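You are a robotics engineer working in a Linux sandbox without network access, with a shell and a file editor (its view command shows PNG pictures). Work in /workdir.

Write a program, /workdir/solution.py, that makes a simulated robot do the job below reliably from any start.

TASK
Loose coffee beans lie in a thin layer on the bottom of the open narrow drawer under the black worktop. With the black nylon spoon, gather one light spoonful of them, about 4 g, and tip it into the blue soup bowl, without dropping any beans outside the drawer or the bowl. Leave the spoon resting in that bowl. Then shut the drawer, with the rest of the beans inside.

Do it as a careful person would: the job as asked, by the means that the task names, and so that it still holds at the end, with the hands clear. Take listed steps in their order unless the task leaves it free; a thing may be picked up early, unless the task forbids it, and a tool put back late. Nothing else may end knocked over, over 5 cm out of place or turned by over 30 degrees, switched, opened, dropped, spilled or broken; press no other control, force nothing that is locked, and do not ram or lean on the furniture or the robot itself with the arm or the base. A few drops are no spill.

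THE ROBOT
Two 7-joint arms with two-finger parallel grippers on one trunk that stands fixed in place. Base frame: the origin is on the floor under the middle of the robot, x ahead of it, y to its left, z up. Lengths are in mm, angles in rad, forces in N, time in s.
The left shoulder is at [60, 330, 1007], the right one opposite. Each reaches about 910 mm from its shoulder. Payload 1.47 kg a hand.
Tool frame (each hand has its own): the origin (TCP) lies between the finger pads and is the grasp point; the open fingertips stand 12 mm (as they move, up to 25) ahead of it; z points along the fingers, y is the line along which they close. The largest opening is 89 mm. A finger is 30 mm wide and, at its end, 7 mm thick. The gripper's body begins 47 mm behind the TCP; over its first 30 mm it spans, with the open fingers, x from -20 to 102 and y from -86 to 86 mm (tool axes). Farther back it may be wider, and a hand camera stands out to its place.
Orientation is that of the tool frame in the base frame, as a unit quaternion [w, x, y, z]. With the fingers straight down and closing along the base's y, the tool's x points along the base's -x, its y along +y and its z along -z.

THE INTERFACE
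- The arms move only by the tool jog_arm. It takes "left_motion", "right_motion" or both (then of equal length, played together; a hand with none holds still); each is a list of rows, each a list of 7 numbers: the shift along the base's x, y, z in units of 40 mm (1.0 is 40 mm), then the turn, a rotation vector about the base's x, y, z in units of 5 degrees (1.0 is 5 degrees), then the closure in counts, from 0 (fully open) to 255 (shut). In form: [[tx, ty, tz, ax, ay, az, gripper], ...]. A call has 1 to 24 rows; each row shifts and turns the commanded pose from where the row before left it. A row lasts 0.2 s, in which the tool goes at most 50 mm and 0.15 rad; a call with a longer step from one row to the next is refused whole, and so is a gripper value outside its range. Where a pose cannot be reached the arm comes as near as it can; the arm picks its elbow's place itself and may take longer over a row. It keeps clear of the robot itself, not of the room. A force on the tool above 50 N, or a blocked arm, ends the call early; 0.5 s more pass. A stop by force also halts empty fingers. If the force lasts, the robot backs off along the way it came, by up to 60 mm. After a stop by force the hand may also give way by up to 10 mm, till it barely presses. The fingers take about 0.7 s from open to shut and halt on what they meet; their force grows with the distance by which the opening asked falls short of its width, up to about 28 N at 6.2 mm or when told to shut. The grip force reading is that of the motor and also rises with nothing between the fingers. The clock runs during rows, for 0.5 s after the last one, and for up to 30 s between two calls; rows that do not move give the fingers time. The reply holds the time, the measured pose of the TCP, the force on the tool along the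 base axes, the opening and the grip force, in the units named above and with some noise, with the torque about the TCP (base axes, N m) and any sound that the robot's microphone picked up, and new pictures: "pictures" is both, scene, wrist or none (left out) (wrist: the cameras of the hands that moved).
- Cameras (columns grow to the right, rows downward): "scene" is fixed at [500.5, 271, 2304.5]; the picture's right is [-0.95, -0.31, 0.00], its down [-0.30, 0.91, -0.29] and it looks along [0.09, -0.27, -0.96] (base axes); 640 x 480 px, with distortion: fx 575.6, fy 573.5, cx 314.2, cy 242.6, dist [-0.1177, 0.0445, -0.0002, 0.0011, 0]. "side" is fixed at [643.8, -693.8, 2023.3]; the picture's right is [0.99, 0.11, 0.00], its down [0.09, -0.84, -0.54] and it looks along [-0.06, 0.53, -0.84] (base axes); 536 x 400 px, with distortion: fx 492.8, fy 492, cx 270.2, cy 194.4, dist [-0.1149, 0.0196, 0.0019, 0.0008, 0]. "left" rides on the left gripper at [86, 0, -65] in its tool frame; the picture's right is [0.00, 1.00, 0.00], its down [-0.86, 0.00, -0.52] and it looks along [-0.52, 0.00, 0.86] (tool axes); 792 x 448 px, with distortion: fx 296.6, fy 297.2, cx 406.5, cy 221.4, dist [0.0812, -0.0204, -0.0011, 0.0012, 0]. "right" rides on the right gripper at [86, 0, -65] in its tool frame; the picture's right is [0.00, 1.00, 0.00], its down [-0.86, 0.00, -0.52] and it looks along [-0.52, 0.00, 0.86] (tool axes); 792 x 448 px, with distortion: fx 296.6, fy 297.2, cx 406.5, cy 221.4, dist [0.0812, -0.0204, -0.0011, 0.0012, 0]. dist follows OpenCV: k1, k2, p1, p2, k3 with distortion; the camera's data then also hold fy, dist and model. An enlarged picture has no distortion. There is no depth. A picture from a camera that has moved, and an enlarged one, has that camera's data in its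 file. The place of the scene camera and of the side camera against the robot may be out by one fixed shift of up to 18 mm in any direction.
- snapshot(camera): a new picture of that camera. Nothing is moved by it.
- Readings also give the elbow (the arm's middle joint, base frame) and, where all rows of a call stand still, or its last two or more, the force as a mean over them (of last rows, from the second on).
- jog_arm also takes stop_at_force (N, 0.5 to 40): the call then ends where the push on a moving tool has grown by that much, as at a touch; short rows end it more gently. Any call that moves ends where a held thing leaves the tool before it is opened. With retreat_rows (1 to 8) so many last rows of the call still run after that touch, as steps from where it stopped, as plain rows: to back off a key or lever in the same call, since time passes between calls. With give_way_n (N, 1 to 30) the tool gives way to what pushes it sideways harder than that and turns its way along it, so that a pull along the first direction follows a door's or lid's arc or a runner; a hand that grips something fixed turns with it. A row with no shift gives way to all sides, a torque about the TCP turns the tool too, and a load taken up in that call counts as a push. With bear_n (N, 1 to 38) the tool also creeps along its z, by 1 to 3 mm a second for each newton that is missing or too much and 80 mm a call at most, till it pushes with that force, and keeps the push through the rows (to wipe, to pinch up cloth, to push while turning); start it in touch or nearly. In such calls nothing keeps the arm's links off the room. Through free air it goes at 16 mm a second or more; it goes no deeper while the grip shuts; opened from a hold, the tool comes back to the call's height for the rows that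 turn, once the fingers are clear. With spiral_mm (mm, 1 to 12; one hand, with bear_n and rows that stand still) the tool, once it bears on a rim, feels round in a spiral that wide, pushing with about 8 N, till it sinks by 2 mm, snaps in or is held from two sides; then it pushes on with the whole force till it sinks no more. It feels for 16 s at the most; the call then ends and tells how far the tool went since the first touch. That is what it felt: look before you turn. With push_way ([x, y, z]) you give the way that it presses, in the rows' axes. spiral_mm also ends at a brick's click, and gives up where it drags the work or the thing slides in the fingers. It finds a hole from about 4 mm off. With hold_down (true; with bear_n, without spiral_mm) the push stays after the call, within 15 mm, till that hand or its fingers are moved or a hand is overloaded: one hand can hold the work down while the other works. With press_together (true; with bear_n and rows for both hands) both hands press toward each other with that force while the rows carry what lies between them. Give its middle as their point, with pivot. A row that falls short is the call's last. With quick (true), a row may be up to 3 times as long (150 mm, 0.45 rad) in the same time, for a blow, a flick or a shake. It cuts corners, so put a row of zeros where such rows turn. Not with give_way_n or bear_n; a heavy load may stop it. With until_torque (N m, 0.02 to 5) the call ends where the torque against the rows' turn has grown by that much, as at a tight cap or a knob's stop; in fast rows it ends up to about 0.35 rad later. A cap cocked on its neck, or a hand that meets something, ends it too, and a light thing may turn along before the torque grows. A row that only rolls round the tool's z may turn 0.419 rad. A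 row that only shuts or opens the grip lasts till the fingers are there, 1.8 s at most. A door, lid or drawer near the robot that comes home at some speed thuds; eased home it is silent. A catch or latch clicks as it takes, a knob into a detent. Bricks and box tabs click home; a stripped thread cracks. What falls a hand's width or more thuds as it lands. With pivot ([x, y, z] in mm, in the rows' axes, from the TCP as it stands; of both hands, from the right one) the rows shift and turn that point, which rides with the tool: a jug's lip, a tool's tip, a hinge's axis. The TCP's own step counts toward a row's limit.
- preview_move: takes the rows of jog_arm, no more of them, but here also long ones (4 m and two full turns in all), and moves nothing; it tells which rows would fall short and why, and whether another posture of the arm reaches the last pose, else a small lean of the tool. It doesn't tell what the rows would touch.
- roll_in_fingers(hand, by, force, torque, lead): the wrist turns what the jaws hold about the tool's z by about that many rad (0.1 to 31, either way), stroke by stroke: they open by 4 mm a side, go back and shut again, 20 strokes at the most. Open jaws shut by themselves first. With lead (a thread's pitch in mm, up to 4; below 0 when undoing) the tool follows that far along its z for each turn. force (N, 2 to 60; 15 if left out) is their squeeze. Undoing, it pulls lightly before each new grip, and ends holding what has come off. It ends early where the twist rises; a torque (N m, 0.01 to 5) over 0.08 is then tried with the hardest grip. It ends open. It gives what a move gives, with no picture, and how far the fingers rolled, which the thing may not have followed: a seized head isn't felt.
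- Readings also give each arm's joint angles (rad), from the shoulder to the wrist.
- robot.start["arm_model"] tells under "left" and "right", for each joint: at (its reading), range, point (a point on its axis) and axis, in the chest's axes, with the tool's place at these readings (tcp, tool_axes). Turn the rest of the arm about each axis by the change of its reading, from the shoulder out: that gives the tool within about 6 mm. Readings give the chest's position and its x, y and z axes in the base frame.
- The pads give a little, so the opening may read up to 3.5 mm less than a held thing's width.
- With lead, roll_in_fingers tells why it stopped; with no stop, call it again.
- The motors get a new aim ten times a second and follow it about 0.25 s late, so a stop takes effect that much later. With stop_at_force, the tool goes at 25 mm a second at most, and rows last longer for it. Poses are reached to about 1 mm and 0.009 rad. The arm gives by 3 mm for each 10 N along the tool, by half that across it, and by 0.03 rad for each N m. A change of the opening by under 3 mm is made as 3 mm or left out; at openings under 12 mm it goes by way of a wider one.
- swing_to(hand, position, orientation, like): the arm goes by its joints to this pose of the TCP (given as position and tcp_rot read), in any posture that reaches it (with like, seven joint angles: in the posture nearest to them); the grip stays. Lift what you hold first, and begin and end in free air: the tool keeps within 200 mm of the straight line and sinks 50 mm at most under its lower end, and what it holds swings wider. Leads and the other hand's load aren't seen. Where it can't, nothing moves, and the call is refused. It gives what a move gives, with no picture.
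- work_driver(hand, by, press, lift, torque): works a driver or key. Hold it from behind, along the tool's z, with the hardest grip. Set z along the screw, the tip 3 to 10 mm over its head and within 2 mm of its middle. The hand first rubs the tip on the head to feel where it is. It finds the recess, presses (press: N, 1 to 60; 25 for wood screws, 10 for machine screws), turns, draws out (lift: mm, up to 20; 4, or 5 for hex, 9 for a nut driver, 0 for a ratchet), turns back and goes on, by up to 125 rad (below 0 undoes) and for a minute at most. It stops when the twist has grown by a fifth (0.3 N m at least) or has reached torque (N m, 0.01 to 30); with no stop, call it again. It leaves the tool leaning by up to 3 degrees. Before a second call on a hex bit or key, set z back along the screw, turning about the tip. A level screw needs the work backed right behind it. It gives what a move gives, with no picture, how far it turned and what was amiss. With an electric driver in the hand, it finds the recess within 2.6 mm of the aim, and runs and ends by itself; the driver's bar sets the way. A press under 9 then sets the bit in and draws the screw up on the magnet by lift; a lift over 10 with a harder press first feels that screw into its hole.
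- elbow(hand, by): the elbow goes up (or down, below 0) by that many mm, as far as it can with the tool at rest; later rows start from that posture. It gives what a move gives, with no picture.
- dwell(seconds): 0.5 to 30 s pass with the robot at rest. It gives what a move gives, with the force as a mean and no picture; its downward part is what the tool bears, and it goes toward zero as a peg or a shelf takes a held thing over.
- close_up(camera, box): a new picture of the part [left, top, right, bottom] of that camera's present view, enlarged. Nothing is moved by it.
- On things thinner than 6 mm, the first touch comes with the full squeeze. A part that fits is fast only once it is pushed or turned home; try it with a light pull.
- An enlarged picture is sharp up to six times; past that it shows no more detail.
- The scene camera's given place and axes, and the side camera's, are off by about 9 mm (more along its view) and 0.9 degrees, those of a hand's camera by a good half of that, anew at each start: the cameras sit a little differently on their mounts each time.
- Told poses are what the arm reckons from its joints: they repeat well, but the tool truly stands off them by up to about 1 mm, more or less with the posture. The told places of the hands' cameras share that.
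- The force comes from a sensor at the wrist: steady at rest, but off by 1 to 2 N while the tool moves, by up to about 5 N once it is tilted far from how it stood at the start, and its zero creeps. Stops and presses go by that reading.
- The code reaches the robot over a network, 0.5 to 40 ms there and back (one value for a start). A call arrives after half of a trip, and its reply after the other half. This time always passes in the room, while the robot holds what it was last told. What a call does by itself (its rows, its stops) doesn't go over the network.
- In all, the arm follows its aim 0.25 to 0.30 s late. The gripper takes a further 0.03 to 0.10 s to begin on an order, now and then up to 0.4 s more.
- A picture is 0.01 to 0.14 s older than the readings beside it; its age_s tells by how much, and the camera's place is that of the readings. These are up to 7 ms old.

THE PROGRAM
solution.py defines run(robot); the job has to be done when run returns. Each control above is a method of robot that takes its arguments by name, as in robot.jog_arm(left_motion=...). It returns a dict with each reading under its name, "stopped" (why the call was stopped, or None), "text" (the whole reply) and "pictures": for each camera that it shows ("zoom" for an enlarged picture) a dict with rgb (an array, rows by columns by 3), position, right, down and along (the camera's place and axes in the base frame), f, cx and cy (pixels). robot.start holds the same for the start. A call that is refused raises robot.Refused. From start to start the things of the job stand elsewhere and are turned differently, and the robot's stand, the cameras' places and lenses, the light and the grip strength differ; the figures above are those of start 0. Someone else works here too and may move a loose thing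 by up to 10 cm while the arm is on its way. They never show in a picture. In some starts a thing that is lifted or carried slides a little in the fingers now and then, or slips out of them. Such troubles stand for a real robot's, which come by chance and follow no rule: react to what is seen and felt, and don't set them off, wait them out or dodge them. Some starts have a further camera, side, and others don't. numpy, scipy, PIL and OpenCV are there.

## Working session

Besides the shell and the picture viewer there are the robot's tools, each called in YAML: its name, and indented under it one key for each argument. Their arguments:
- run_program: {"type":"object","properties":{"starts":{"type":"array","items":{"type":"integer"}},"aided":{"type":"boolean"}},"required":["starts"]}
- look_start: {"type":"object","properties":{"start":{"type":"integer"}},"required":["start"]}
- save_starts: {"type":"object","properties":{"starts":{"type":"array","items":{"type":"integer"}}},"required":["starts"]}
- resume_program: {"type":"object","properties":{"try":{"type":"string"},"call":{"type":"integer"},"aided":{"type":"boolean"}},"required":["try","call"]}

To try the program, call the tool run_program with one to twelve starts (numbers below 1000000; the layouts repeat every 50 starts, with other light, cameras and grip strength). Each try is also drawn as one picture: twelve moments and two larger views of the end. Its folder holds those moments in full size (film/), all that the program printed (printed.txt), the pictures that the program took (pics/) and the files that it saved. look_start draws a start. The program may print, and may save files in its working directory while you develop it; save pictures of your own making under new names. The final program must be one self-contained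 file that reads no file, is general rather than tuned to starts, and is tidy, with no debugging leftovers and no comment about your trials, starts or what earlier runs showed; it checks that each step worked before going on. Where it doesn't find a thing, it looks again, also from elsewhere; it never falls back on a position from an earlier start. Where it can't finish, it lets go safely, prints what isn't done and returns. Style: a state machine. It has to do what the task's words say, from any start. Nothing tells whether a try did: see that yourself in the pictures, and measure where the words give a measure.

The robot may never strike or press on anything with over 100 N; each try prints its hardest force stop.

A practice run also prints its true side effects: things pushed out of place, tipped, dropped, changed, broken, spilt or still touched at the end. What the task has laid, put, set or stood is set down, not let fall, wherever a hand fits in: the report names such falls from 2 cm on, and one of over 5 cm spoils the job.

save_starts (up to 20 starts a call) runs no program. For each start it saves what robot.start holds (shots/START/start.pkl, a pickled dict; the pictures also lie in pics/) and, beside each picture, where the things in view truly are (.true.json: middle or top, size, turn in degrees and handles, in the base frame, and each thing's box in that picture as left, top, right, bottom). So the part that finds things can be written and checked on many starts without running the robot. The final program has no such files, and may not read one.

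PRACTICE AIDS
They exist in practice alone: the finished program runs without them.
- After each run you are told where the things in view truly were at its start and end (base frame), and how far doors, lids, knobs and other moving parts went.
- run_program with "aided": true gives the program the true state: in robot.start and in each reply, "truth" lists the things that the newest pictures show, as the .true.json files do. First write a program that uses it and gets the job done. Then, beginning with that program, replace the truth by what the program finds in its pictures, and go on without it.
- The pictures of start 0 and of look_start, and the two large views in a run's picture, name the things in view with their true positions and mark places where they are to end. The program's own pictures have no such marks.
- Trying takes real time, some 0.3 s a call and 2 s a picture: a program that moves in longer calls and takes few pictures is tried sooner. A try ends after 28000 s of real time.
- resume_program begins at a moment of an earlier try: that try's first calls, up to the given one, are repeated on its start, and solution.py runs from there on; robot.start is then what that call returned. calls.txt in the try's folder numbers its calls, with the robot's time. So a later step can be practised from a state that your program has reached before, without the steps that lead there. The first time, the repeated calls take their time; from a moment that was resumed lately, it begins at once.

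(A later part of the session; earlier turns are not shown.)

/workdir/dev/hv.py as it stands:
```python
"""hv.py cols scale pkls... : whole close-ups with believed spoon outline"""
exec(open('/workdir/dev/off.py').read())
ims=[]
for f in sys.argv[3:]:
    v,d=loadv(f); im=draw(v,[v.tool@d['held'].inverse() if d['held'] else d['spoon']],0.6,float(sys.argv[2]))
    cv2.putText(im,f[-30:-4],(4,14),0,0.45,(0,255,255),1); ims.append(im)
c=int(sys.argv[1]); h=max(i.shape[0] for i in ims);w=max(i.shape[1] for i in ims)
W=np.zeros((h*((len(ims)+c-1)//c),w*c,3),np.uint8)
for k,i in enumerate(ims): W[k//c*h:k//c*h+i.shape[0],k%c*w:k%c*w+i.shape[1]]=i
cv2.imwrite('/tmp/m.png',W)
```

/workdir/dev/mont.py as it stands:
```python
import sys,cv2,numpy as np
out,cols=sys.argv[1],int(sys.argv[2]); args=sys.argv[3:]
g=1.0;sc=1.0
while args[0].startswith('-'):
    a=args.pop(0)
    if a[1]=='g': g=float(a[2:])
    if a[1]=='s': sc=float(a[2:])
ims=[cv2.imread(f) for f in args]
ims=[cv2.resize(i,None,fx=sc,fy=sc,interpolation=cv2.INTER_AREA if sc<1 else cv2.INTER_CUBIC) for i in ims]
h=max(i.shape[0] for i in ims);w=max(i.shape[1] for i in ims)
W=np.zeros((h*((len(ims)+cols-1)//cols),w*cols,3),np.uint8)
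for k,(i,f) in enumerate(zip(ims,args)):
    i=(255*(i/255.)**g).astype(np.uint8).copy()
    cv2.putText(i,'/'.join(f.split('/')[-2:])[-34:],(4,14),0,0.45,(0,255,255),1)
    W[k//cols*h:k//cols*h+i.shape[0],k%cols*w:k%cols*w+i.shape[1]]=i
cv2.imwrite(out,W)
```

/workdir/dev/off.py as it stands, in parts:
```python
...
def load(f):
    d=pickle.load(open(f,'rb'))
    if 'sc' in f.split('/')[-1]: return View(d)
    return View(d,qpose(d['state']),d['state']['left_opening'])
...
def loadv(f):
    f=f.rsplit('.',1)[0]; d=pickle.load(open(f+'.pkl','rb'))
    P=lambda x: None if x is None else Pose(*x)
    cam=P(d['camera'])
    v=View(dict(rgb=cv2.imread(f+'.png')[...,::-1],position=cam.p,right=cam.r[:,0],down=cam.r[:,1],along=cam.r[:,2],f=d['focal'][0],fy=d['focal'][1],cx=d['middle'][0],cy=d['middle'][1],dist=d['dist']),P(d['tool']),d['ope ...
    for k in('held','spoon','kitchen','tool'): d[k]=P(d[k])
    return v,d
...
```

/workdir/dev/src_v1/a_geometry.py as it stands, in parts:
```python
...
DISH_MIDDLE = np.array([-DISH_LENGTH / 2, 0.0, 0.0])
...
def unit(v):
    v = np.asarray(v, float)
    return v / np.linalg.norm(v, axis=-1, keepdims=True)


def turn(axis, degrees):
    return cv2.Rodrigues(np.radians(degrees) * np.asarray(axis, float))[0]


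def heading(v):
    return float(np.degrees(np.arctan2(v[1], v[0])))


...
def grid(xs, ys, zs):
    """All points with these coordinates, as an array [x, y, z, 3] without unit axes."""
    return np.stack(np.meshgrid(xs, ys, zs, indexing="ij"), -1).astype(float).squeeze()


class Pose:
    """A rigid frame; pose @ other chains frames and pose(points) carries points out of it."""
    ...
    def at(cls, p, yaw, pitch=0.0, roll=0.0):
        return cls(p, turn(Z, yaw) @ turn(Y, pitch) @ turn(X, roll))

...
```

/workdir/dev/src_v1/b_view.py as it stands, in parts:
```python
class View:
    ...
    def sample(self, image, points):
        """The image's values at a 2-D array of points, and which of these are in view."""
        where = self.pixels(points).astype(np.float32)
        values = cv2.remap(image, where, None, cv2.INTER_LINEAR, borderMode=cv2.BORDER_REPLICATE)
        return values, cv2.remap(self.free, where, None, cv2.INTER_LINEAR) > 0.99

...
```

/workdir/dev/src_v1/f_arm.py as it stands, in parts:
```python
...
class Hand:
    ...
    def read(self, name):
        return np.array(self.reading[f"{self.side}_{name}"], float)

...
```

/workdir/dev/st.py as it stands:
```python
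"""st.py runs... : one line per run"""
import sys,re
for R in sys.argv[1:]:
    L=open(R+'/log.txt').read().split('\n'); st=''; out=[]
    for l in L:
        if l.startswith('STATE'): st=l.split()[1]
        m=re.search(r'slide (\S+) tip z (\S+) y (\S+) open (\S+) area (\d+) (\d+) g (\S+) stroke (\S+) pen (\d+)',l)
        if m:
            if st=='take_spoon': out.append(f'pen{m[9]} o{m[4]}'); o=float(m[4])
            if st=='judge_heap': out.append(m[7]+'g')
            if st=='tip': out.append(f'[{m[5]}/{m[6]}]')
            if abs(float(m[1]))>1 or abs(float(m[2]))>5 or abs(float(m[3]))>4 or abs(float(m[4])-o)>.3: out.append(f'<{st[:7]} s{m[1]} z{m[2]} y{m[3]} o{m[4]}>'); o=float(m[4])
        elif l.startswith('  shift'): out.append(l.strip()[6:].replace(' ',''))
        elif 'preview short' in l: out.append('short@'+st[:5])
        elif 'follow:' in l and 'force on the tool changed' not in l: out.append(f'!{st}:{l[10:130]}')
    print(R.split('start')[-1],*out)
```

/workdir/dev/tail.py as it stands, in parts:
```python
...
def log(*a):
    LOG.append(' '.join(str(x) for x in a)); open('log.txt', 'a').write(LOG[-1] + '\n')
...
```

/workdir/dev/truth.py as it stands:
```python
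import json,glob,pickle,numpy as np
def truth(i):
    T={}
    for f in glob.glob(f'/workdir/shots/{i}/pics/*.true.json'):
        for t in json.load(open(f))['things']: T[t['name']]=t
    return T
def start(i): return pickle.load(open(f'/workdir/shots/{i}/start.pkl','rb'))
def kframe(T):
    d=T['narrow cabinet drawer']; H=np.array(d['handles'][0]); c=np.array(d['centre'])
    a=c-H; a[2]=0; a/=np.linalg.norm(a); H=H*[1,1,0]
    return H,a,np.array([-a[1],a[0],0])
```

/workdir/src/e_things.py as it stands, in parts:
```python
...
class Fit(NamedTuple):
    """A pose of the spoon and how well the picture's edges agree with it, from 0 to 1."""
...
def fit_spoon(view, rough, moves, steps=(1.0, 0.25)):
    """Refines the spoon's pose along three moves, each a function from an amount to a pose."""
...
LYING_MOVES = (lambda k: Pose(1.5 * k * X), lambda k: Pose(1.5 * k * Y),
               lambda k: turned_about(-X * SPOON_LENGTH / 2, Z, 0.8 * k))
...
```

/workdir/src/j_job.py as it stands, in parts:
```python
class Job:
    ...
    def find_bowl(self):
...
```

run_program:
  starts: [114,115,116,117,118,119,100,101,102,103,104,105]

```text
start 114: the program ran to its end; ended at 685 s after 317 calls; force stops 0; side effects: none; picture: runs/023_start114/film.png
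truly, at the start (base frame, mm): nylon spoon middle [821.0, 264.0, 919.0], turned 179.0 degrees; narrow cabinet drawer middle [391.0, -155.0, 767.0], slid to 420.0 (shut 0.0, open 430.0); soup bowl middle [792.0, -58.0, 943.0], turned -54.0 degrees
truly, at the end (base frame, mm): nylon spoon middle [750.0, -35.0, 964.0], turned -118.0 degrees; narrow cabinet drawer middle [391.0, -155.0, 767.0], slid to 420.0 (shut 0.0, open 430.0); soup bowl middle [792.0, -58.0, 943.0], turned -54.0 degrees; sea salt canister middle [963.0, -112.0, 1023.0], turned -136.0 degrees; spray can cap middle [961.0, -210.0, 1144.0], turned -134.0 degrees; cooking spray can middle [961.0, -210.0, 1021.0], turned -134.0 degrees; peppercorn jar middle [1042.0, -134.0, 985.0], turned -94.0 degrees; foil box lid middle [1111.0, -13.0, 990.0], turned to 58.0 degrees (shut 0.0, open 130.0); lid middle [943.0, -303.0, 1121.0], turned -84.0 degrees; foil box middle [1103.0, -23.0, 941.0], turned -41.0 degrees; foil roll middle [1106.0, -19.0, 936.0], turned -41.0 degrees; oil bottle middle [943.0, -303.0, 1021.0], turned -84.0 degrees; skimmer middle [1138.0, -159.0, 1073.0], turned -146.0 degrees; serving spoon middle [1127.0, -222.0, 1085.0], turned -146.0 degrees; serving fork middle [1188.0, -155.0, 1077.0], turned -137.0 degrees
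truly, parts that move: narrow cabinet drawer slides from 0 (shut) to 430 (open) mm: 420 at the start, 420 to 420 on the way, 420 at the end; dishwasher cycle button slides from 0 (shut) to 2 (open) mm: -0 at the start, -0 to -0 on the way, -0 at the end; dishwasher dry button slides from 0 (shut) to 2 (open) mm: -0 at the start, -0 to -0 on the way, -0 at the end; dishwasher start button slides from 0 (shut) to 2 (open) mm: -0 at the start, -0 to -0 on the way, -0 at the end; front left burner knob turns from 0 (shut) to 200 (open) degrees: 0 at the start, 0 to 0 on the way, 0 at the end; foil box lid turns from 0 (shut) to 130 (open) degrees: 58 at the start, 58 to 58 on the way, 58 at the end; sign slider slides from 0 (shut) to 88 (open) mm: -0 at the start, -0 to -0 on the way, -0 at the end; back left burner knob turns from 0 (shut) to 200 (open) degrees: 0 at the start, 0 to 0 on the way, 0 at the end
Trouble in find_spoon: the spoon was not found on the worktop
Trouble in find_spoon: the spoon was not found on the worktop
Trouble in find_spoon: the spoon was not found on the worktop
Not done: leave the spoon in the bowl, shut the drawer.
 shift L shift L take drawer scoop shed scoop bowl tip lay check find find find t=685 wall=2606

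start 115: the program ran to its end; ended at 222 s after 92 calls; force stops 0; side effects: none; picture: runs/023_start115/film.png
truly, at the start (base frame, mm): nylon spoon middle [905.0, 200.0, 919.0], turned -110.0 degrees; narrow cabinet drawer middle [408.0, -252.0, 767.0], slid to 420.0 (shut 0.0, open 430.0); soup bowl middle [729.0, -150.0, 943.0], turned -64.0 degrees
truly, at the end (base frame, mm): nylon spoon middle [907.0, 202.0, 919.0], turned -110.0 degrees; narrow cabinet drawer middle [408.0, -252.0, 767.0], slid to 420.0 (shut 0.0, open 430.0); soup bowl middle [729.0, -150.0, 943.0], turned -64.0 degrees; dishwasher start button middle [563.0, -26.0, 805.0], slid to -0.0 (shut 0.0, open 2.0); sea salt canister middle [966.0, -117.0, 1023.0], turned -127.0 degrees; foil box lid middle [1096.0, 5.0, 990.0], turned to 58.0 degrees (shut 0.0, open 130.0); oven mitt middle [1023.0, 526.0, 933.0], turned -97.0 degrees
truly, parts that move: narrow cabinet drawer slides from 0 (shut) to 430 (open) mm: 420 at the start, 420 to 420 on the way, 420 at the end; dishwasher cycle button slides from 0 (shut) to 2 (open) mm: -0 at the start, -0 to -0 on the way, -0 at the end; dishwasher dry button slides from 0 (shut) to 2 (open) mm: -0 at the start, -0 to -0 on the way, -0 at the end; dishwasher start button slides from 0 (shut) to 2 (open) mm: -0 at the start, -0 to -0 on the way, -0 at the end; foil box lid turns from 0 (shut) to 130 (open) degrees: 58 at the start, 58 to 58 on the way, 58 at the end; front left burner knob turns from 0 (shut) to 200 (open) degrees: 0 at the start, 0 to 0 on the way, 0 at the end; back left burner knob turns from 0 (shut) to 200 (open) degrees: 0 at the start, 0 to 0 on the way, 0 at the end
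Trouble in judge_heap: too many tries
Trouble in judge_heap: too many tries
Trouble in judge_heap: too many tries
Not done: tip the beans into the bowl, leave the spoon in the bowl, shut the drawer.
 take drawer scoop scoop scoop shed shed scoop shed shed t=222 wall=910

start 116: the program ran to its end; ended at 247 s after 124 calls; force stops 0; side effects: none; picture: runs/023_start116/film.png
truly, at the start (base frame, mm): nylon spoon middle [823.0, 370.0, 919.0], turned 49.0 degrees; narrow cabinet drawer middle [416.0, -151.0, 767.0], slid to 420.0 (shut 0.0, open 430.0); soup bowl middle [777.0, -10.0, 943.0], turned -172.0 degrees
truly, at the end (base frame, mm): nylon spoon middle [735.0, 11.0, 962.0], turned -116.0 degrees; narrow cabinet drawer middle [833.0, -102.0, 767.0], slid to -0.0 (shut 0.0, open 430.0); soup bowl middle [777.0, -10.0, 943.0], turned -172.0 degrees; dishwasher start button middle [564.0, 78.0, 805.0], slid to -0.0 (shut 0.0, open 2.0); dishwasher cycle button middle [557.0, 142.0, 812.0], slid to -0.0 (shut 0.0, open 2.0); front left burner knob middle [609.0, -470.0, 842.0], turned to 0.0 degrees (shut 0.0, open 200.0); sign slider middle [535.0, 280.0, 599.0], slid to -0.0 (shut 0.0, open 88.0)
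truly, parts that move: narrow cabinet drawer slides from 0 (shut) to 430 (open) mm: 420 at the start, -0 to 420 on the way, -0 at the end; dishwasher cycle button slides from 0 (shut) to 2 (open) mm: -0 at the start, -0 to -0 on the way, -0 at the end; dishwasher dry button slides from 0 (shut) to 2 (open) mm: -0 at the start, -0 to -0 on the way, -0 at the end; dishwasher start button slides from 0 (shut) to 2 (open) mm: -0 at the start, -0 to -0 on the way, -0 at the end; front left burner knob turns from 0 (shut) to 200 (open) degrees: 0 at the start, 0 to 0 on the way, 0 at the end; foil box lid turns from 0 (shut) to 130 (open) degrees: 58 at the start, 58 to 58 on the way, 58 at the end; sign slider slides from 0 (shut) to 88 (open) mm: -0 at the start, -0 to -0 on the way, -0 at the end; back left burner knob turns from 0 (shut) to 200 (open) degrees: 0 at the start, 0 to 0 on the way, 0 at the end
 shift L shift L take drawer scoop shed shed END t=247 wall=970

start 117: the program ran to its end; ended at 194 s after 96 calls; force stops 0; side effects: none; picture: runs/023_start117/film.png
truly, at the start (base frame, mm): nylon spoon middle [806.0, 102.0, 919.0], turned 92.0 degrees; narrow cabinet drawer middle [411.0, -150.0, 767.0], slid to 420.0 (shut 0.0, open 430.0); soup bowl middle [744.0, -164.0, 943.0], turned 112.0 degrees
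truly, at the end (base frame, mm): nylon spoon middle [705.0, -135.0, 964.0], turned -126.0 degrees; narrow cabinet drawer middle [831.0, -157.0, 767.0], slid to -0.0 (shut 0.0, open 430.0); soup bowl middle [744.0, -164.0, 943.0], turned 112.0 degrees; dishwasher start button middle [589.0, 58.0, 805.0], slid to -0.0 (shut 0.0, open 2.0); dishwasher dry button middle [590.0, 92.0, 805.0], slid to -0.0 (shut 0.0, open 2.0); dishwasher cycle button middle [590.0, 122.0, 812.0], slid to -0.0 (shut 0.0, open 2.0); front left burner knob middle [561.0, -492.0, 842.0], turned to 0.0 degrees (shut 0.0, open 200.0); sign slider middle [586.0, 261.0, 599.0], slid to -0.0 (shut 0.0, open 88.0)
truly, parts that move: narrow cabinet drawer slides from 0 (shut) to 430 (open) mm: 420 at the start, -0 to 420 on the way, -0 at the end; dishwasher cycle button slides from 0 (shut) to 2 (open) mm: -0 at the start, -0 to -0 on the way, -0 at the end; dishwasher dry button slides from 0 (shut) to 2 (open) mm: -0 at the start, -0 to -0 on the way, -0 at the end; dishwasher start button slides from 0 (shut) to 2 (open) mm: -0 at the start, -0 to -0 on the way, -0 at the end; front left burner knob turns from 0 (shut) to 200 (open) degrees: 0 at the start, 0 to 0 on the way, 0 at the end; foil box lid turns from 0 (shut) to 130 (open) degrees: 58 at the start, 58 to 58 on the way, 58 at the end; sign slider slides from 0 (shut) to 88 (open) mm: -0 at the start, -0 to -0 on the way, -0 at the end; narrow cabinet door turns from 0 (shut) to 100 (open) degrees: 0 at the start, 0 to 0 on the way, 0 at the end
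 shift L take drawer scoop END t=194 wall=722

start 118: the program ran to its end; ended at 200 s after 97 calls; force stops 0; side effects: none; picture: runs/023_start118/film.png
truly, at the start (base frame, mm): nylon spoon middle [387.0, 763.0, 919.0], turned -166.0 degrees; narrow cabinet drawer middle [455.0, 121.0, 767.0], slid to 420.0 (shut 0.0, open 430.0); soup bowl middle [577.0, 488.0, 943.0], turned 26.0 degrees
truly, at the end (base frame, mm): nylon spoon middle [530.0, 473.0, 964.0], turned -75.0 degrees; narrow cabinet drawer middle [771.0, 397.0, 767.0], slid to -0.0 (shut 0.0, open 430.0); soup bowl middle [577.0, 488.0, 943.0], turned 26.0 degrees; dishwasher start button middle [448.0, 394.0, 805.0], slid to -0.0 (shut 0.0, open 2.0); dishwasher dry button middle [426.0, 420.0, 805.0], slid to -0.0 (shut 0.0, open 2.0); dishwasher cycle button middle [406.0, 442.0, 812.0], slid to -0.0 (shut 0.0, open 2.0); front left burner knob middle [795.0, -33.0, 842.0], turned to 0.0 degrees (shut 0.0, open 200.0); sign slider middle [310.0, 544.0, 599.0], slid to -0.0 (shut 0.0, open 88.0)
truly, parts that move: narrow cabinet drawer slides from 0 (shut) to 430 (open) mm: 420 at the start, -0 to 420 on the way, -0 at the end; dishwasher cycle button slides from 0 (shut) to 2 (open) mm: -0 at the start, -0 to -0 on the way, -0 at the end; dishwasher dry button slides from 0 (shut) to 2 (open) mm: -0 at the start, -0 to -0 on the way, -0 at the end; dishwasher start button slides from 0 (shut) to 2 (open) mm: -0 at the start, -0 to -0 on the way, -0 at the end; front left burner knob turns from 0 (shut) to 200 (open) degrees: 0 at the start, 0 to 0 on the way, 0 at the end; foil box lid turns from 0 (shut) to 130 (open) degrees: 58 at the start, 58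 to 58 on the way, 58 at the end; sign slider slides from 0 (shut) to 88 (open) mm: -0 at the start, -0 to -0 on the way, -0 at the end; narrow cabinet door turns from 0 (shut) to 100 (open) degrees: 0 at the start, 0 to 0 on the way, 0 at the end
 shift L take drawer scoop END t=200 wall=728

start 119: the program ran to its end; ended at 190 s after 98 calls; force stops 0; side effects: none; picture: runs/023_start119/film.png
truly, at the start (base frame, mm): nylon spoon middle [696.0, 6.0, 919.0], turned 151.0 degrees; narrow cabinet drawer middle [388.0, -190.0, 767.0], slid to 420.0 (shut 0.0, open 430.0); soup bowl middle [707.0, -136.0, 943.0], turned -43.0 degrees
truly, at the end (base frame, mm): nylon spoon middle [668.0, -107.0, 964.0], turned -125.0 degrees; narrow cabinet drawer middle [808.0, -186.0, 767.0], slid to -0.0 (shut 0.0, open 430.0); soup bowl middle [707.0, -136.0, 943.0], turned -43.0 degrees; dishwasher start button middle [561.0, 22.0, 805.0], slid to -0.0 (shut 0.0, open 2.0); dishwasher dry button middle [560.0, 56.0, 805.0], slid to -0.0 (shut 0.0, open 2.0); dishwasher cycle button middle [560.0, 86.0, 812.0], slid to -0.0 (shut 0.0, open 2.0); front left burner knob middle [546.0, -528.0, 842.0], turned to 0.0 degrees (shut 0.0, open 200.0); sign slider middle [553.0, 226.0, 599.0], slid to -0.0 (shut 0.0, open 88.0)
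truly, parts that move: narrow cabinet drawer slides from 0 (shut) to 430 (open) mm: 420 at the start, -0 to 420 on the way, -0 at the end; dishwasher cycle button slides from 0 (shut) to 2 (open) mm: -0 at the start, -0 to -0 on the way, -0 at the end; dishwasher dry button slides from 0 (shut) to 2 (open) mm: -0 at the start, -0 to -0 on the way, -0 at the end; dishwasher start button slides from 0 (shut) to 2 (open) mm: -0 at the start, -0 to -0 on the way, -0 at the end; front left burner knob turns from 0 (shut) to 200 (open) degrees: 0 at the start, 0 to 0 on the way, 0 at the end; foil box lid turns from 0 (shut) to 130 (open) degrees: 58 at the start, 58 to 58 on the way, 58 at the end; sign slider slides from 0 (shut) to 88 (open) mm: -0 at the start, -0 to -0 on the way, -0 at the end; narrow cabinet door turns from 0 (shut) to 100 (open) degrees: 0 at the start, 0 to 0 on the way, 0 at the end
 shift L take drawer scoop END t=190 wall=729

start 100: the program ran to its end; ended at 208 s after 105 calls; force stops 0; side effects: none; picture: runs/023_start100/film.png
truly, at the start (base frame, mm): nylon spoon middle [861.0, 111.0, 919.0], turned 18.0 degrees; narrow cabinet drawer middle [444.0, -163.0, 767.0], slid to 420.0 (shut 0.0, open 430.0); soup bowl middle [731.0, -197.0, 943.0], turned 64.0 degrees
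truly, at the end (base frame, mm): nylon spoon middle [694.0, -166.0, 964.0], turned -128.0 degrees; narrow cabinet drawer middle [862.0, -117.0, 767.0], slid to -0.0 (shut 0.0, open 430.0); soup bowl middle [731.0, -197.0, 943.0], turned 64.0 degrees; dishwasher start button middle [595.0, 65.0, 805.0], slid to -0.0 (shut 0.0, open 2.0); dishwasher dry button middle [591.0, 99.0, 805.0], slid to -0.0 (shut 0.0, open 2.0); dishwasher cycle button middle [588.0, 129.0, 812.0], slid to -0.0 (shut 0.0, open 2.0); front left burner knob middle [635.0, -484.0, 842.0], turned to 0.0 degrees (shut 0.0, open 200.0); sign slider middle [567.0, 267.0, 599.0], slid to -0.0 (shut 0.0, open 88.0)
truly, parts that move: narrow cabinet drawer slides from 0 (shut) to 430 (open) mm: 420 at the start, -0 to 420 on the way, -0 at the end; dishwasher cycle button slides from 0 (shut) to 2 (open) mm: -0 at the start, -0 to -0 on the way, -0 at the end; dishwasher dry button slides from 0 (shut) to 2 (open) mm: -0 at the start, -0 to -0 on the way, -0 at the end; dishwasher start button slides from 0 (shut) to 2 (open) mm: -0 at the start, -0 to -0 on the way, -0 at the end; front left burner knob turns from 0 (shut) to 200 (open) degrees: 0 at the start, 0 to 0 on the way, 0 at the end; foil box lid turns from 0 (shut) to 130 (open) degrees: 58 at the start, 58 to 58 on the way, 58 at the end; sign slider slides from 0 (shut) to 88 (open) mm: -0 at the start, -0 to -0 on the way, -0 at the end; back left burner knob turns from 0 (shut) to 200 (open) degrees: 0 at the start, 0 to 0 on the way, 0 at the end
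 shift L take drawer scoop shed END t=208 wall=745

start 101: the program ran to its end; ended at 217 s after 104 calls; force stops 0; side effects: none; picture: runs/023_start101/film.png
truly, at the start (base frame, mm): nylon spoon middle [749.0, 426.0, 919.0], turned 84.0 degrees; narrow cabinet drawer middle [433.0, -132.0, 767.0], slid to 420.0 (shut 0.0, open 430.0); soup bowl middle [724.0, 115.0, 943.0], turned 33.0 degrees
truly, at the end (base frame, mm): nylon spoon middle [679.0, 131.0, 963.0], turned -109.0 degrees; narrow cabinet drawer middle [852.0, -106.0, 767.0], slid to -0.0 (shut 0.0, open 430.0); soup bowl middle [724.0, 115.0, 943.0], turned 33.0 degrees; dishwasher start button middle [594.0, 89.0, 805.0], slid to -0.0 (shut 0.0, open 2.0); front left burner knob middle [609.0, -461.0, 842.0], turned to 0.0 degrees (shut 0.0, open 200.0); sign slider middle [576.0, 292.0, 599.0], slid to -0.0 (shut 0.0, open 88.0)
truly, parts that move: narrow cabinet drawer slides from 0 (shut) to 430 (open) mm: 420 at the start, -0 to 420 on the way, -0 at the end; dishwasher start button slides from 0 (shut) to 2 (open) mm: -0 at the start, -0 to -0 on the way, -0 at the end; dishwasher dry button slides from 0 (shut) to 2 (open) mm: -0 at the start, -0 to -0 on the way, -0 at the end; dishwasher cycle button slides from 0 (shut) to 2 (open) mm: -0 at the start, -0 to -0 on the way, -0 at the end; front left burner knob turns from 0 (shut) to 200 (open) degrees: 0 at the start, 0 to 0 on the way, 0 at the end; foil box lid turns from 0 (shut) to 130 (open) degrees: 58 at the start, 58 to 58 on the way, 58 at the end; sign slider slides from 0 (shut) to 88 (open) mm: -0 at the start, -0 to -0 on the way, -0 at the end; back left burner knob turns from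 0 (shut) to 200 (open) degrees: 0 at the start, 0 to 0 on the way, 0 at the end
 shift L take drawer scoop shed END t=217 wall=796

start 102: the program ran to its end; ended at 209 s after 102 calls; force stops 0; side effects: none; picture: runs/023_start102/film.png
truly, at the start (base frame, mm): nylon spoon middle [850.0, 223.0, 919.0], turned 86.0 degrees; narrow cabinet drawer middle [446.0, -170.0, 767.0], slid to 420.0 (shut 0.0, open 430.0); soup bowl middle [792.0, -134.0, 943.0], turned -87.0 degrees
truly, at the end (base frame, mm): nylon spoon middle [752.0, -108.0, 964.0], turned -124.0 degrees; narrow cabinet drawer middle [864.0, -130.0, 767.0], slid to -0.0 (shut 0.0, open 430.0); soup bowl middle [792.0, -134.0, 943.0], turned -87.0 degrees; dishwasher start button middle [600.0, 56.0, 805.0], slid to -0.0 (shut 0.0, open 2.0); dishwasher dry button middle [596.0, 90.0, 805.0], slid to -0.0 (shut 0.0, open 2.0); dishwasher cycle button middle [594.0, 120.0, 812.0], slid to -0.0 (shut 0.0, open 2.0); front left burner knob middle [634.0, -493.0, 842.0], turned to 0.0 degrees (shut 0.0, open 200.0); sign slider middle [574.0, 258.0, 599.0], slid to -0.0 (shut 0.0, open 88.0)
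truly, parts that move: narrow cabinet drawer slides from 0 (shut) to 430 (open) mm: 420 at the start, -0 to 420 on the way, -0 at the end; dishwasher cycle button slides from 0 (shut) to 2 (open) mm: -0 at the start, -0 to -0 on the way, -0 at the end; dishwasher dry button slides from 0 (shut) to 2 (open) mm: -0 at the start, -0 to -0 on the way, -0 at the end; dishwasher start button slides from 0 (shut) to 2 (open) mm: -0 at the start, -0 to -0 on the way, -0 at the end; front left burner knob turns from 0 (shut) to 200 (open) degrees: 0 at the start, 0 to 0 on the way, 0 at the end; foil box lid turns from 0 (shut) to 130 (open) degrees: 58 at the start, 58 to 58 on the way, 58 at the end; sign slider slides from 0 (shut) to 88 (open) mm: -0 at the start, -0 to -0 on the way, -0 at the end; back left burner knob turns from 0 (shut) to 200 (open) degrees: 0 at the start, 0 to 0 on the way, 0 at the end
 shift L take drawer scoop shed END t=209 wall=779

start 103: the program ran to its end; ended at 161 s after 79 calls; force stops 0; side effects: none; picture: runs/023_start103/film.png
truly, at the start (base frame, mm): nylon spoon middle [841.0, 386.0, 919.0], turned -139.0 degrees; narrow cabinet drawer middle [424.0, -128.0, 767.0], slid to 420.0 (shut 0.0, open 430.0); soup bowl middle [790.0, 36.0, 943.0], turned 101.0 degrees
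truly, at the end (base frame, mm): nylon spoon middle [745.0, 54.0, 964.0], turned -111.0 degrees; narrow cabinet drawer middle [844.0, -111.0, 767.0], slid to -0.0 (shut 0.0, open 430.0); soup bowl middle [790.0, 36.0, 943.0], turned 101.0 degrees; dishwasher start button middle [590.0, 89.0, 805.0], slid to -0.0 (shut 0.0, open 2.0); dishwasher cycle button middle [588.0, 153.0, 812.0], slid to -0.0 (shut 0.0, open 2.0); front left burner knob middle [593.0, -461.0, 842.0], turned to 0.0 degrees (shut 0.0, open 200.0); sign slider middle [576.0, 293.0, 599.0], slid to -0.0 (shut 0.0, open 88.0)
truly, parts that move: narrow cabinet drawer slides from 0 (shut) to 430 (open) mm: 420 at the start, -0 to 420 on the way, -0 at the end; dishwasher cycle button slides from 0 (shut) to 2 (open) mm: -0 at the start, -0 to -0 on the way, -0 at the end; dishwasher dry button slides from 0 (shut) to 2 (open) mm: -0 at the start, -0 to -0 on the way, -0 at the end; dishwasher start button slides from 0 (shut) to 2 (open) mm: -0 at the start, -0 to -0 on the way, -0 at the end; front left burner knob turns from 0 (shut) to 200 (open) degrees: 0 at the start, 0 to 0 on the way, 0 at the end; foil box lid turns from 0 (shut) to 130 (open) degrees: 58 at the start, 58 to 58 on the way, 58 at the end; sign slider slides from 0 (shut) to 88 (open) mm: -0 at the start, -0 to -0 on the way, -0 at the end; narrow cabinet door turns from 0 (shut) to 100 (open) degrees: 0 at the start, 0 to 0 on the way, 0 at the end
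 take drawer scoop END t=161 wall=610

start 104: the program ran to its end; ended at 194 s after 93 calls; force stops 0; side effects: none; picture: runs/023_start104/film.png
truly, at the start (base frame, mm): nylon spoon middle [890.0, 166.0, 919.0], turned 113.0 degrees; narrow cabinet drawer middle [503.0, -200.0, 767.0], slid to 420.0 (shut 0.0, open 430.0); soup bowl middle [801.0, -47.0, 943.0], turned -1.0 degrees
truly, at the end (base frame, mm): nylon spoon middle [759.0, -25.0, 963.0], turned -117.0 degrees; narrow cabinet drawer middle [920.0, -248.0, 767.0], slid to -0.0 (shut 0.0, open 430.0); soup bowl middle [801.0, -47.0, 943.0], turned -1.0 degrees; dishwasher start button middle [700.0, -11.0, 805.0], slid to -0.0 (shut 0.0, open 2.0); dishwasher dry button middle [704.0, 23.0, 805.0], slid to -0.0 (shut 0.0, open 2.0); dishwasher cycle button middle [708.0, 53.0, 812.0], slid to -0.0 (shut 0.0, open 2.0); front left burner knob middle [617.0, -555.0, 842.0], turned to 0.0 degrees (shut 0.0, open 200.0); sign slider middle [718.0, 192.0, 599.0], slid to -0.0 (shut 0.0, open 88.0)
truly, parts that move: narrow cabinet drawer slides from 0 (shut) to 430 (open) mm: 420 at the start, -0 to 420 on the way, -0 at the end; dishwasher cycle button slides from 0 (shut) to 2 (open) mm: -0 at the start, -0 to -0 on the way, -0 at the end; dishwasher dry button slides from 0 (shut) to 2 (open) mm: -0 at the start, -0 to -0 on the way, -0 at the end; dishwasher start button slides from 0 (shut) to 2 (open) mm: -0 at the start, -0 to -0 on the way, -0 at the end; front left burner knob turns from 0 (shut) to 200 (open) degrees: 0 at the start, 0 to 0 on the way, 0 at the end; sign slider slides from 0 (shut) to 88 (open) mm: -0 at the start, -0 to -0 on the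 way, -0 at the end; foil box lid turns from 0 (shut) to 130 (open) degrees: 58 at the start, 58 to 58 on the way, 58 at the end; narrow cabinet door turns from 0 (shut) to 100 (open) degrees: 0 at the start, 0 to 0 on the way, 0 at the end
 shift L take drawer scoop END t=194 wall=694

start 105: the program ran to its end; ended at 420 s after 199 calls; force stops 0; side effects: none; picture: runs/023_start105/film.png
truly, at the start (base frame, mm): nylon spoon middle [481.0, 574.0, 919.0], turned 5.0 degrees; narrow cabinet drawer middle [456.0, 137.0, 767.0], slid to 420.0 (shut 0.0, open 430.0); soup bowl middle [714.0, 290.0, 943.0], turned 40.0 degrees; dishwasher cycle button middle [393.0, 456.0, 812.0], slid to -0.0 (shut 0.0, open 2.0); dishwasher dry button middle [413.0, 434.0, 805.0], slid to -0.0 (shut 0.0, open 2.0); dishwasher start button middle [437.0, 410.0, 805.0], slid to -0.0 (shut 0.0, open 2.0)
truly, at the end (base frame, mm): nylon spoon middle [668.0, 293.0, 964.0], turned -94.0 degrees; narrow cabinet drawer middle [456.0, 137.0, 767.0], slid to 420.0 (shut 0.0, open 430.0); soup bowl middle [714.0, 290.0, 943.0], turned 40.0 degrees; spray can cap middle [881.0, 521.0, 1144.0], turned -86.0 degrees; sea salt canister middle [810.0, 588.0, 1023.0], turned -88.0 degrees; lid middle [937.0, 445.0, 1121.0], turned -36.0 degrees; cooking spray can middle [881.0, 521.0, 1021.0], turned -86.0 degrees; oil bottle middle [937.0, 445.0, 1021.0], turned -36.0 degrees; peppercorn jar middle [878.0, 632.0, 985.0], turned -46.0 degrees; serving spoon middle [1001.0, 636.0, 1085.0], turned -98.0 degrees; skimmer middle [962.0, 686.0, 1073.0], turned -98.0 degrees; foil box lid middle [836.0, 765.0, 990.0], turned to 58.0 degrees (shut 0.0, open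 130.0); foil box middle [837.0, 752.0, 941.0], turned 7.0 degrees; foil roll middle [837.0, 757.0, 936.0], turned 7.0 degrees; serving fork middle [992.0, 726.0, 1077.0], turned -89.0 degrees; utensil pot middle [1010.0, 682.0, 1012.0], turned -46.0 degrees
truly, parts that move: narrow cabinet drawer slides from 0 (shut) to 430 (open) mm: 420 at the start, 420 to 420 on the way, 420 at the end; dishwasher cycle button slides from 0 (shut) to 2 (open) mm: -0 at the start, -0 to -0 on the way, -0 at the end; dishwasher dry button slides from 0 (shut) to 2 (open) mm: -0 at the start, -0 to -0 on the way, -0 at the end; dishwasher start button slides from 0 (shut) to 2 (open) mm: -0 at the start, -0 to -0 on the way, -0 at the end; front left burner knob turns from 0 (shut) to 200 (open) degrees: 0 at the start, 0 to 0 on the way, 0 at the end; foil box lid turns from 0 (shut) to 130 (open) degrees: 58 at the start, 58 to 58 on the way, 58 at the end; sign slider slides from 0 (shut) to 88 (open) mm: -0 at the start, -0 to -0 on the way, -0 at the end; back left burner knob turns from 0 (shut) to 200 (open) degrees: 0 at the start, 0 to 0 on the way, 0 at the end
Trouble in find_spoon: the spoon was not found on the worktop
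Trouble in find_spoon: the spoon was not found on the worktop
Trouble in find_spoon: the spoon was not found on the worktop
Not done: leave the spoon in the bowl, shut the drawer.
 take drawer scoop bowl tip lay check find find find t=420 wall=1591
```

```bash
cd /workdir && python3 dev/st.py runs/023*; grep -A6 'STATE check' runs/023_start114/log.txt runs/023_start105/log.txt | cut -c1-100; python3 dev/mont.py /tmp/m.png 2 -s0.8 runs/023_start114/*check_spoon.png runs/023_start105/*check_spoon.png
```

```text
100 (125,55,180,14) pen138 o13.0 6.0g 4.3g [1213/232] [940/8]
101 (125,15,180,0) pen138 o12.7 5.0g 4.0g [947/137] [745/0]
102 (105,25,180,0) pen138 o12.7 6.0g 4.2g [1245/331] [430/0]
103 pen138 o12.9 3.6g [1090/279] [837/0]
104 ('rake',84,-37) pen138 o12.9 4.0g [1008/41] [563/0]
105 pen138 o12.9 4.0g [1188/264] [880/0]
114 ('rake',82,-37) ('rake',78,-37) pen138 o13.0 5.9g 2.8g 4.6g [1176/166] [316/0]
115 pen138 o12.7 3.1g 2.3g 6.3g 5.4g 2.5g 5.3g 5.1g
116 (105,25,180,0) (125,55,180,0) pen134 o12.4 5.2g 5.5g 4.0g [1281/420] [452/0]
117 (105,25,180,0) pen138 o13.0 4.3g [1233/282] [771/0]
118 (125,0,0,0) pen138 o12.6 4.2g [1066/56] [357/0]
119 (125,25,180,-14) !shift_spoon:the arm fell short [] err [ 2.   2.1 -9.6] F [ 0.3  0.2 -0.1] open 38.1 pen138 o12.9 4.5g [1290/175] [457/0]
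runs/023_start114/log.txt:STATE check_spoon t=194 wall=729
runs/023_start114/log.txt-  pic 23_check_spoon
runs/023_start114/log.txt-  bowl [791.2 -57.  971. ]
runs/023_start114/log.txt-  pic 24_check_spoon
runs/023_start114/log.txt-  bowl [791.2 -56.9 971. ]
runs/023_start114/log.txt-STATE find_spoon t=201 wall=763
runs/023_start114/log.txt-  pic 25_find_spoon
--
runs/023_start105/log.txt:STATE check_spoon t=117 wall=458
runs/023_start105/log.txt-  pic 15_check_spoon
runs/023_start105/log.txt-  bowl [714.6 289.6 971. ]
runs/023_start105/log.txt-  pic 16_check_spoon
runs/023_start105/log.txt-  bowl [714.4 289.4 971. ]
runs/023_start105/log.txt-STATE find_spoon t=124 wall=483
runs/023_start105/log.txt-  pic 17_find_spoon
```

View /tmp/m.png

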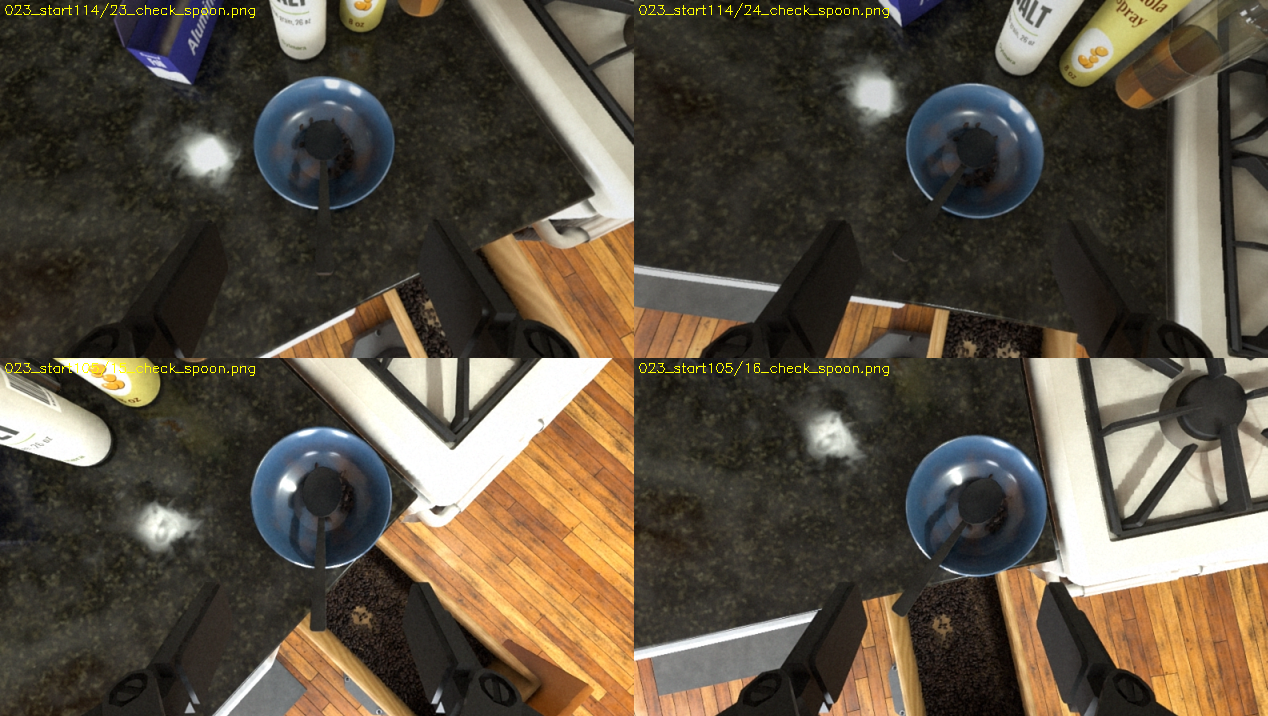

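```bash
cd /workdir && cat > dev/t9.py <<'E'
exec(open('dev/off.py').read())
def shape_contrast(view,bowl):
    blue=np.log(cv2.GaussianBlur(view.rgb[...,2],(0,0),0.8)+12)
    best=(-9,0,0)
    strips=grid(np.arange(-128,-92,3),[-13,-2,2,13],[0])
    dish=DISH_MIDDLE+grid(range(-18,19,6),range(-12,13,4),[0])
    for yaw in range(0,360,3):
        s=Pose.at(bowl*[1,1,0]+924*Z,yaw)@Pose.at(46*X,0,25)
        v,seen=view.sample(blue,s(strips))
        if not seen.all(): continue
        bar=np.median(v[:,[0,3]].min(1)-v[:,1:3].max(1))
        d=np.median(v[:,[0,3]])-np.percentile(view.sample(blue,s(dish))[0],80)
        best=max(best,(min(bar,d),bar,d))
    return np.array(best)
for pat in ('check_spoon','02_survey','lay_spoon'):
  R=[]
  for f in sorted(glob.glob(f'runs/0[12]*/*{pat}.pkl')):
    try: v,d=loadv(f)
    except Exception: continue
    if not v.dist.any(): continue
    if pat=='02_survey':
        g=glob.glob(f.rsplit('/',1)[0]+'/05*.pkl')
        d2=pickle.load(open(g[0],'rb')) if g else {}
        if 'mount' not in d2: continue
        v.camera=v.camera@Pose(*d2['mount'])
    b=find_bowl(v,d['kitchen'])
    if b is None: continue
    o=unit((b-[60,330,0])*[1,1,0])
    fit=fit_spoon(v,Pose.at(b*[1,1,0]+46*o+924*Z,heading(o),25),LYING_MOVES,(3.0,1.0,0.25))
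    R.append([fit.visible,*shape_contrast(v,b)])
  print(pat,len(R)); print(np.percentile(R,[0,10,50,90,100],axis=0).T)
E
python3 dev/t9.py; python3 dev/hv.py 4 0.42 runs/023_start115/*judge*.pkl
```

```text
check_spoon 19
[[0.35 0.43 0.52 0.65 0.69]
 [0.02 0.02 0.05 0.22 0.26]
 [0.02 0.02 0.09 0.22 0.26]
 [0.02 0.05 0.83 1.08 1.1 ]]
02_survey 21
[[ 0.09  0.11  0.17  0.23  0.32]
 [-0.04 -0.02  0.02  0.05  0.08]
 [-0.04 -0.02  0.02  0.05  0.08]
 [ 0.03  0.06  0.25  0.46  0.49]]
lay_spoon 24
[[ 0.08  0.09  0.17  0.53  0.56]
 [-0.02 -0.01  0.04  0.19  0.34]
 [-0.02 -0.01  0.04  0.2   0.34]
 [ 0.04  0.1   0.36  0.69  0.78]]
```

View /tmp/m.png

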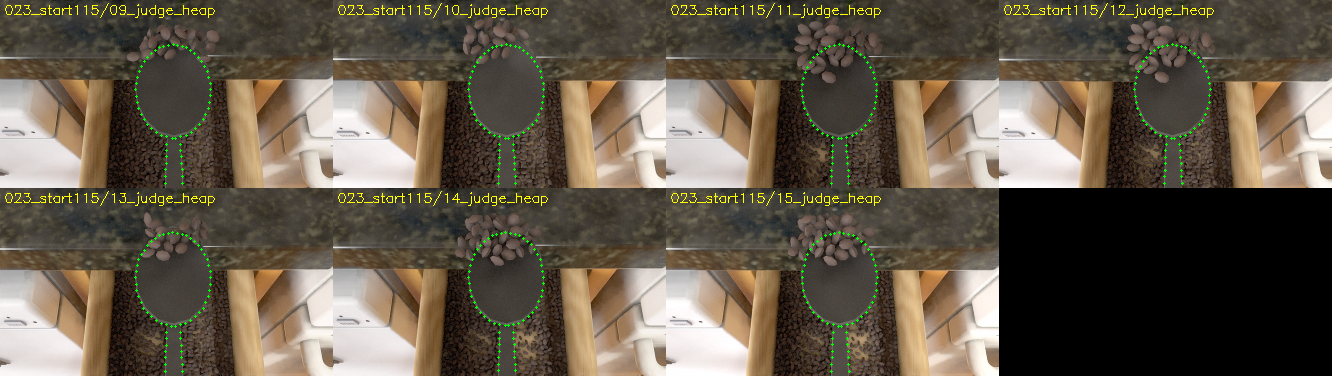

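```bash
cd /workdir && python3 - <<'E'
s=open('dev/t9.py').read()
a=s.index('def shape'); b=s.index('for pat')
s=s[:a]+'''def shape_contrast(view,bowl):
    r=[]
    for k,radii in ((0.6,(69,72,75)),(0.8,(69,72,75)),(0.9,(69,72,75)),(0.8,range(60,78,2)),(0.9,range(60,78,2))):
        ring=bowl+np.array([[rad*turn(Z,a)[0] for rad in radii] for a in range(0,360,2)])
        rgb,seen=view.sample(cv2.GaussianBlur(view.rgb,(0,0),1.0),ring)
        blue=(rgb[...,2]-k*rgb[...,0]).mean(1)[seen.all(1)]
        r.append(blue.min()/np.median(blue))
    return r
'''+s[b:]
s=s.replace("fit=fit_spoon(v,","fit=Fit(0) or fit_spoon(v,").replace("'check_spoon','02_survey','lay_spoon'","'check_spoon','02_survey'")
open('dev/t9.py','w').write(s)
E
python3 dev/t9.py
```

```text
check_spoon 19
[[ 0.    0.    0.    0.    0.  ]
 [ 0.09  0.11  0.15  0.16  0.18]
 [-0.07 -0.04  0.02  0.05  0.07]
 [-0.19 -0.15 -0.06 -0.03 -0.01]
 [-0.07 -0.05  0.03  0.05  0.08]
 [-0.2  -0.16 -0.06 -0.03 -0.  ]]
02_survey 21
[[ 0.    0.    0.    0.    0.  ]
 [ 0.15  0.42  0.48  0.53  0.8 ]
 [-0.    0.27  0.41  0.51  0.82]
 [-0.11  0.17  0.41  0.53  0.69]
 [ 0.32  0.36  0.42  0.51  0.54]
 [ 0.22  0.27  0.39  0.45  0.51]]
```

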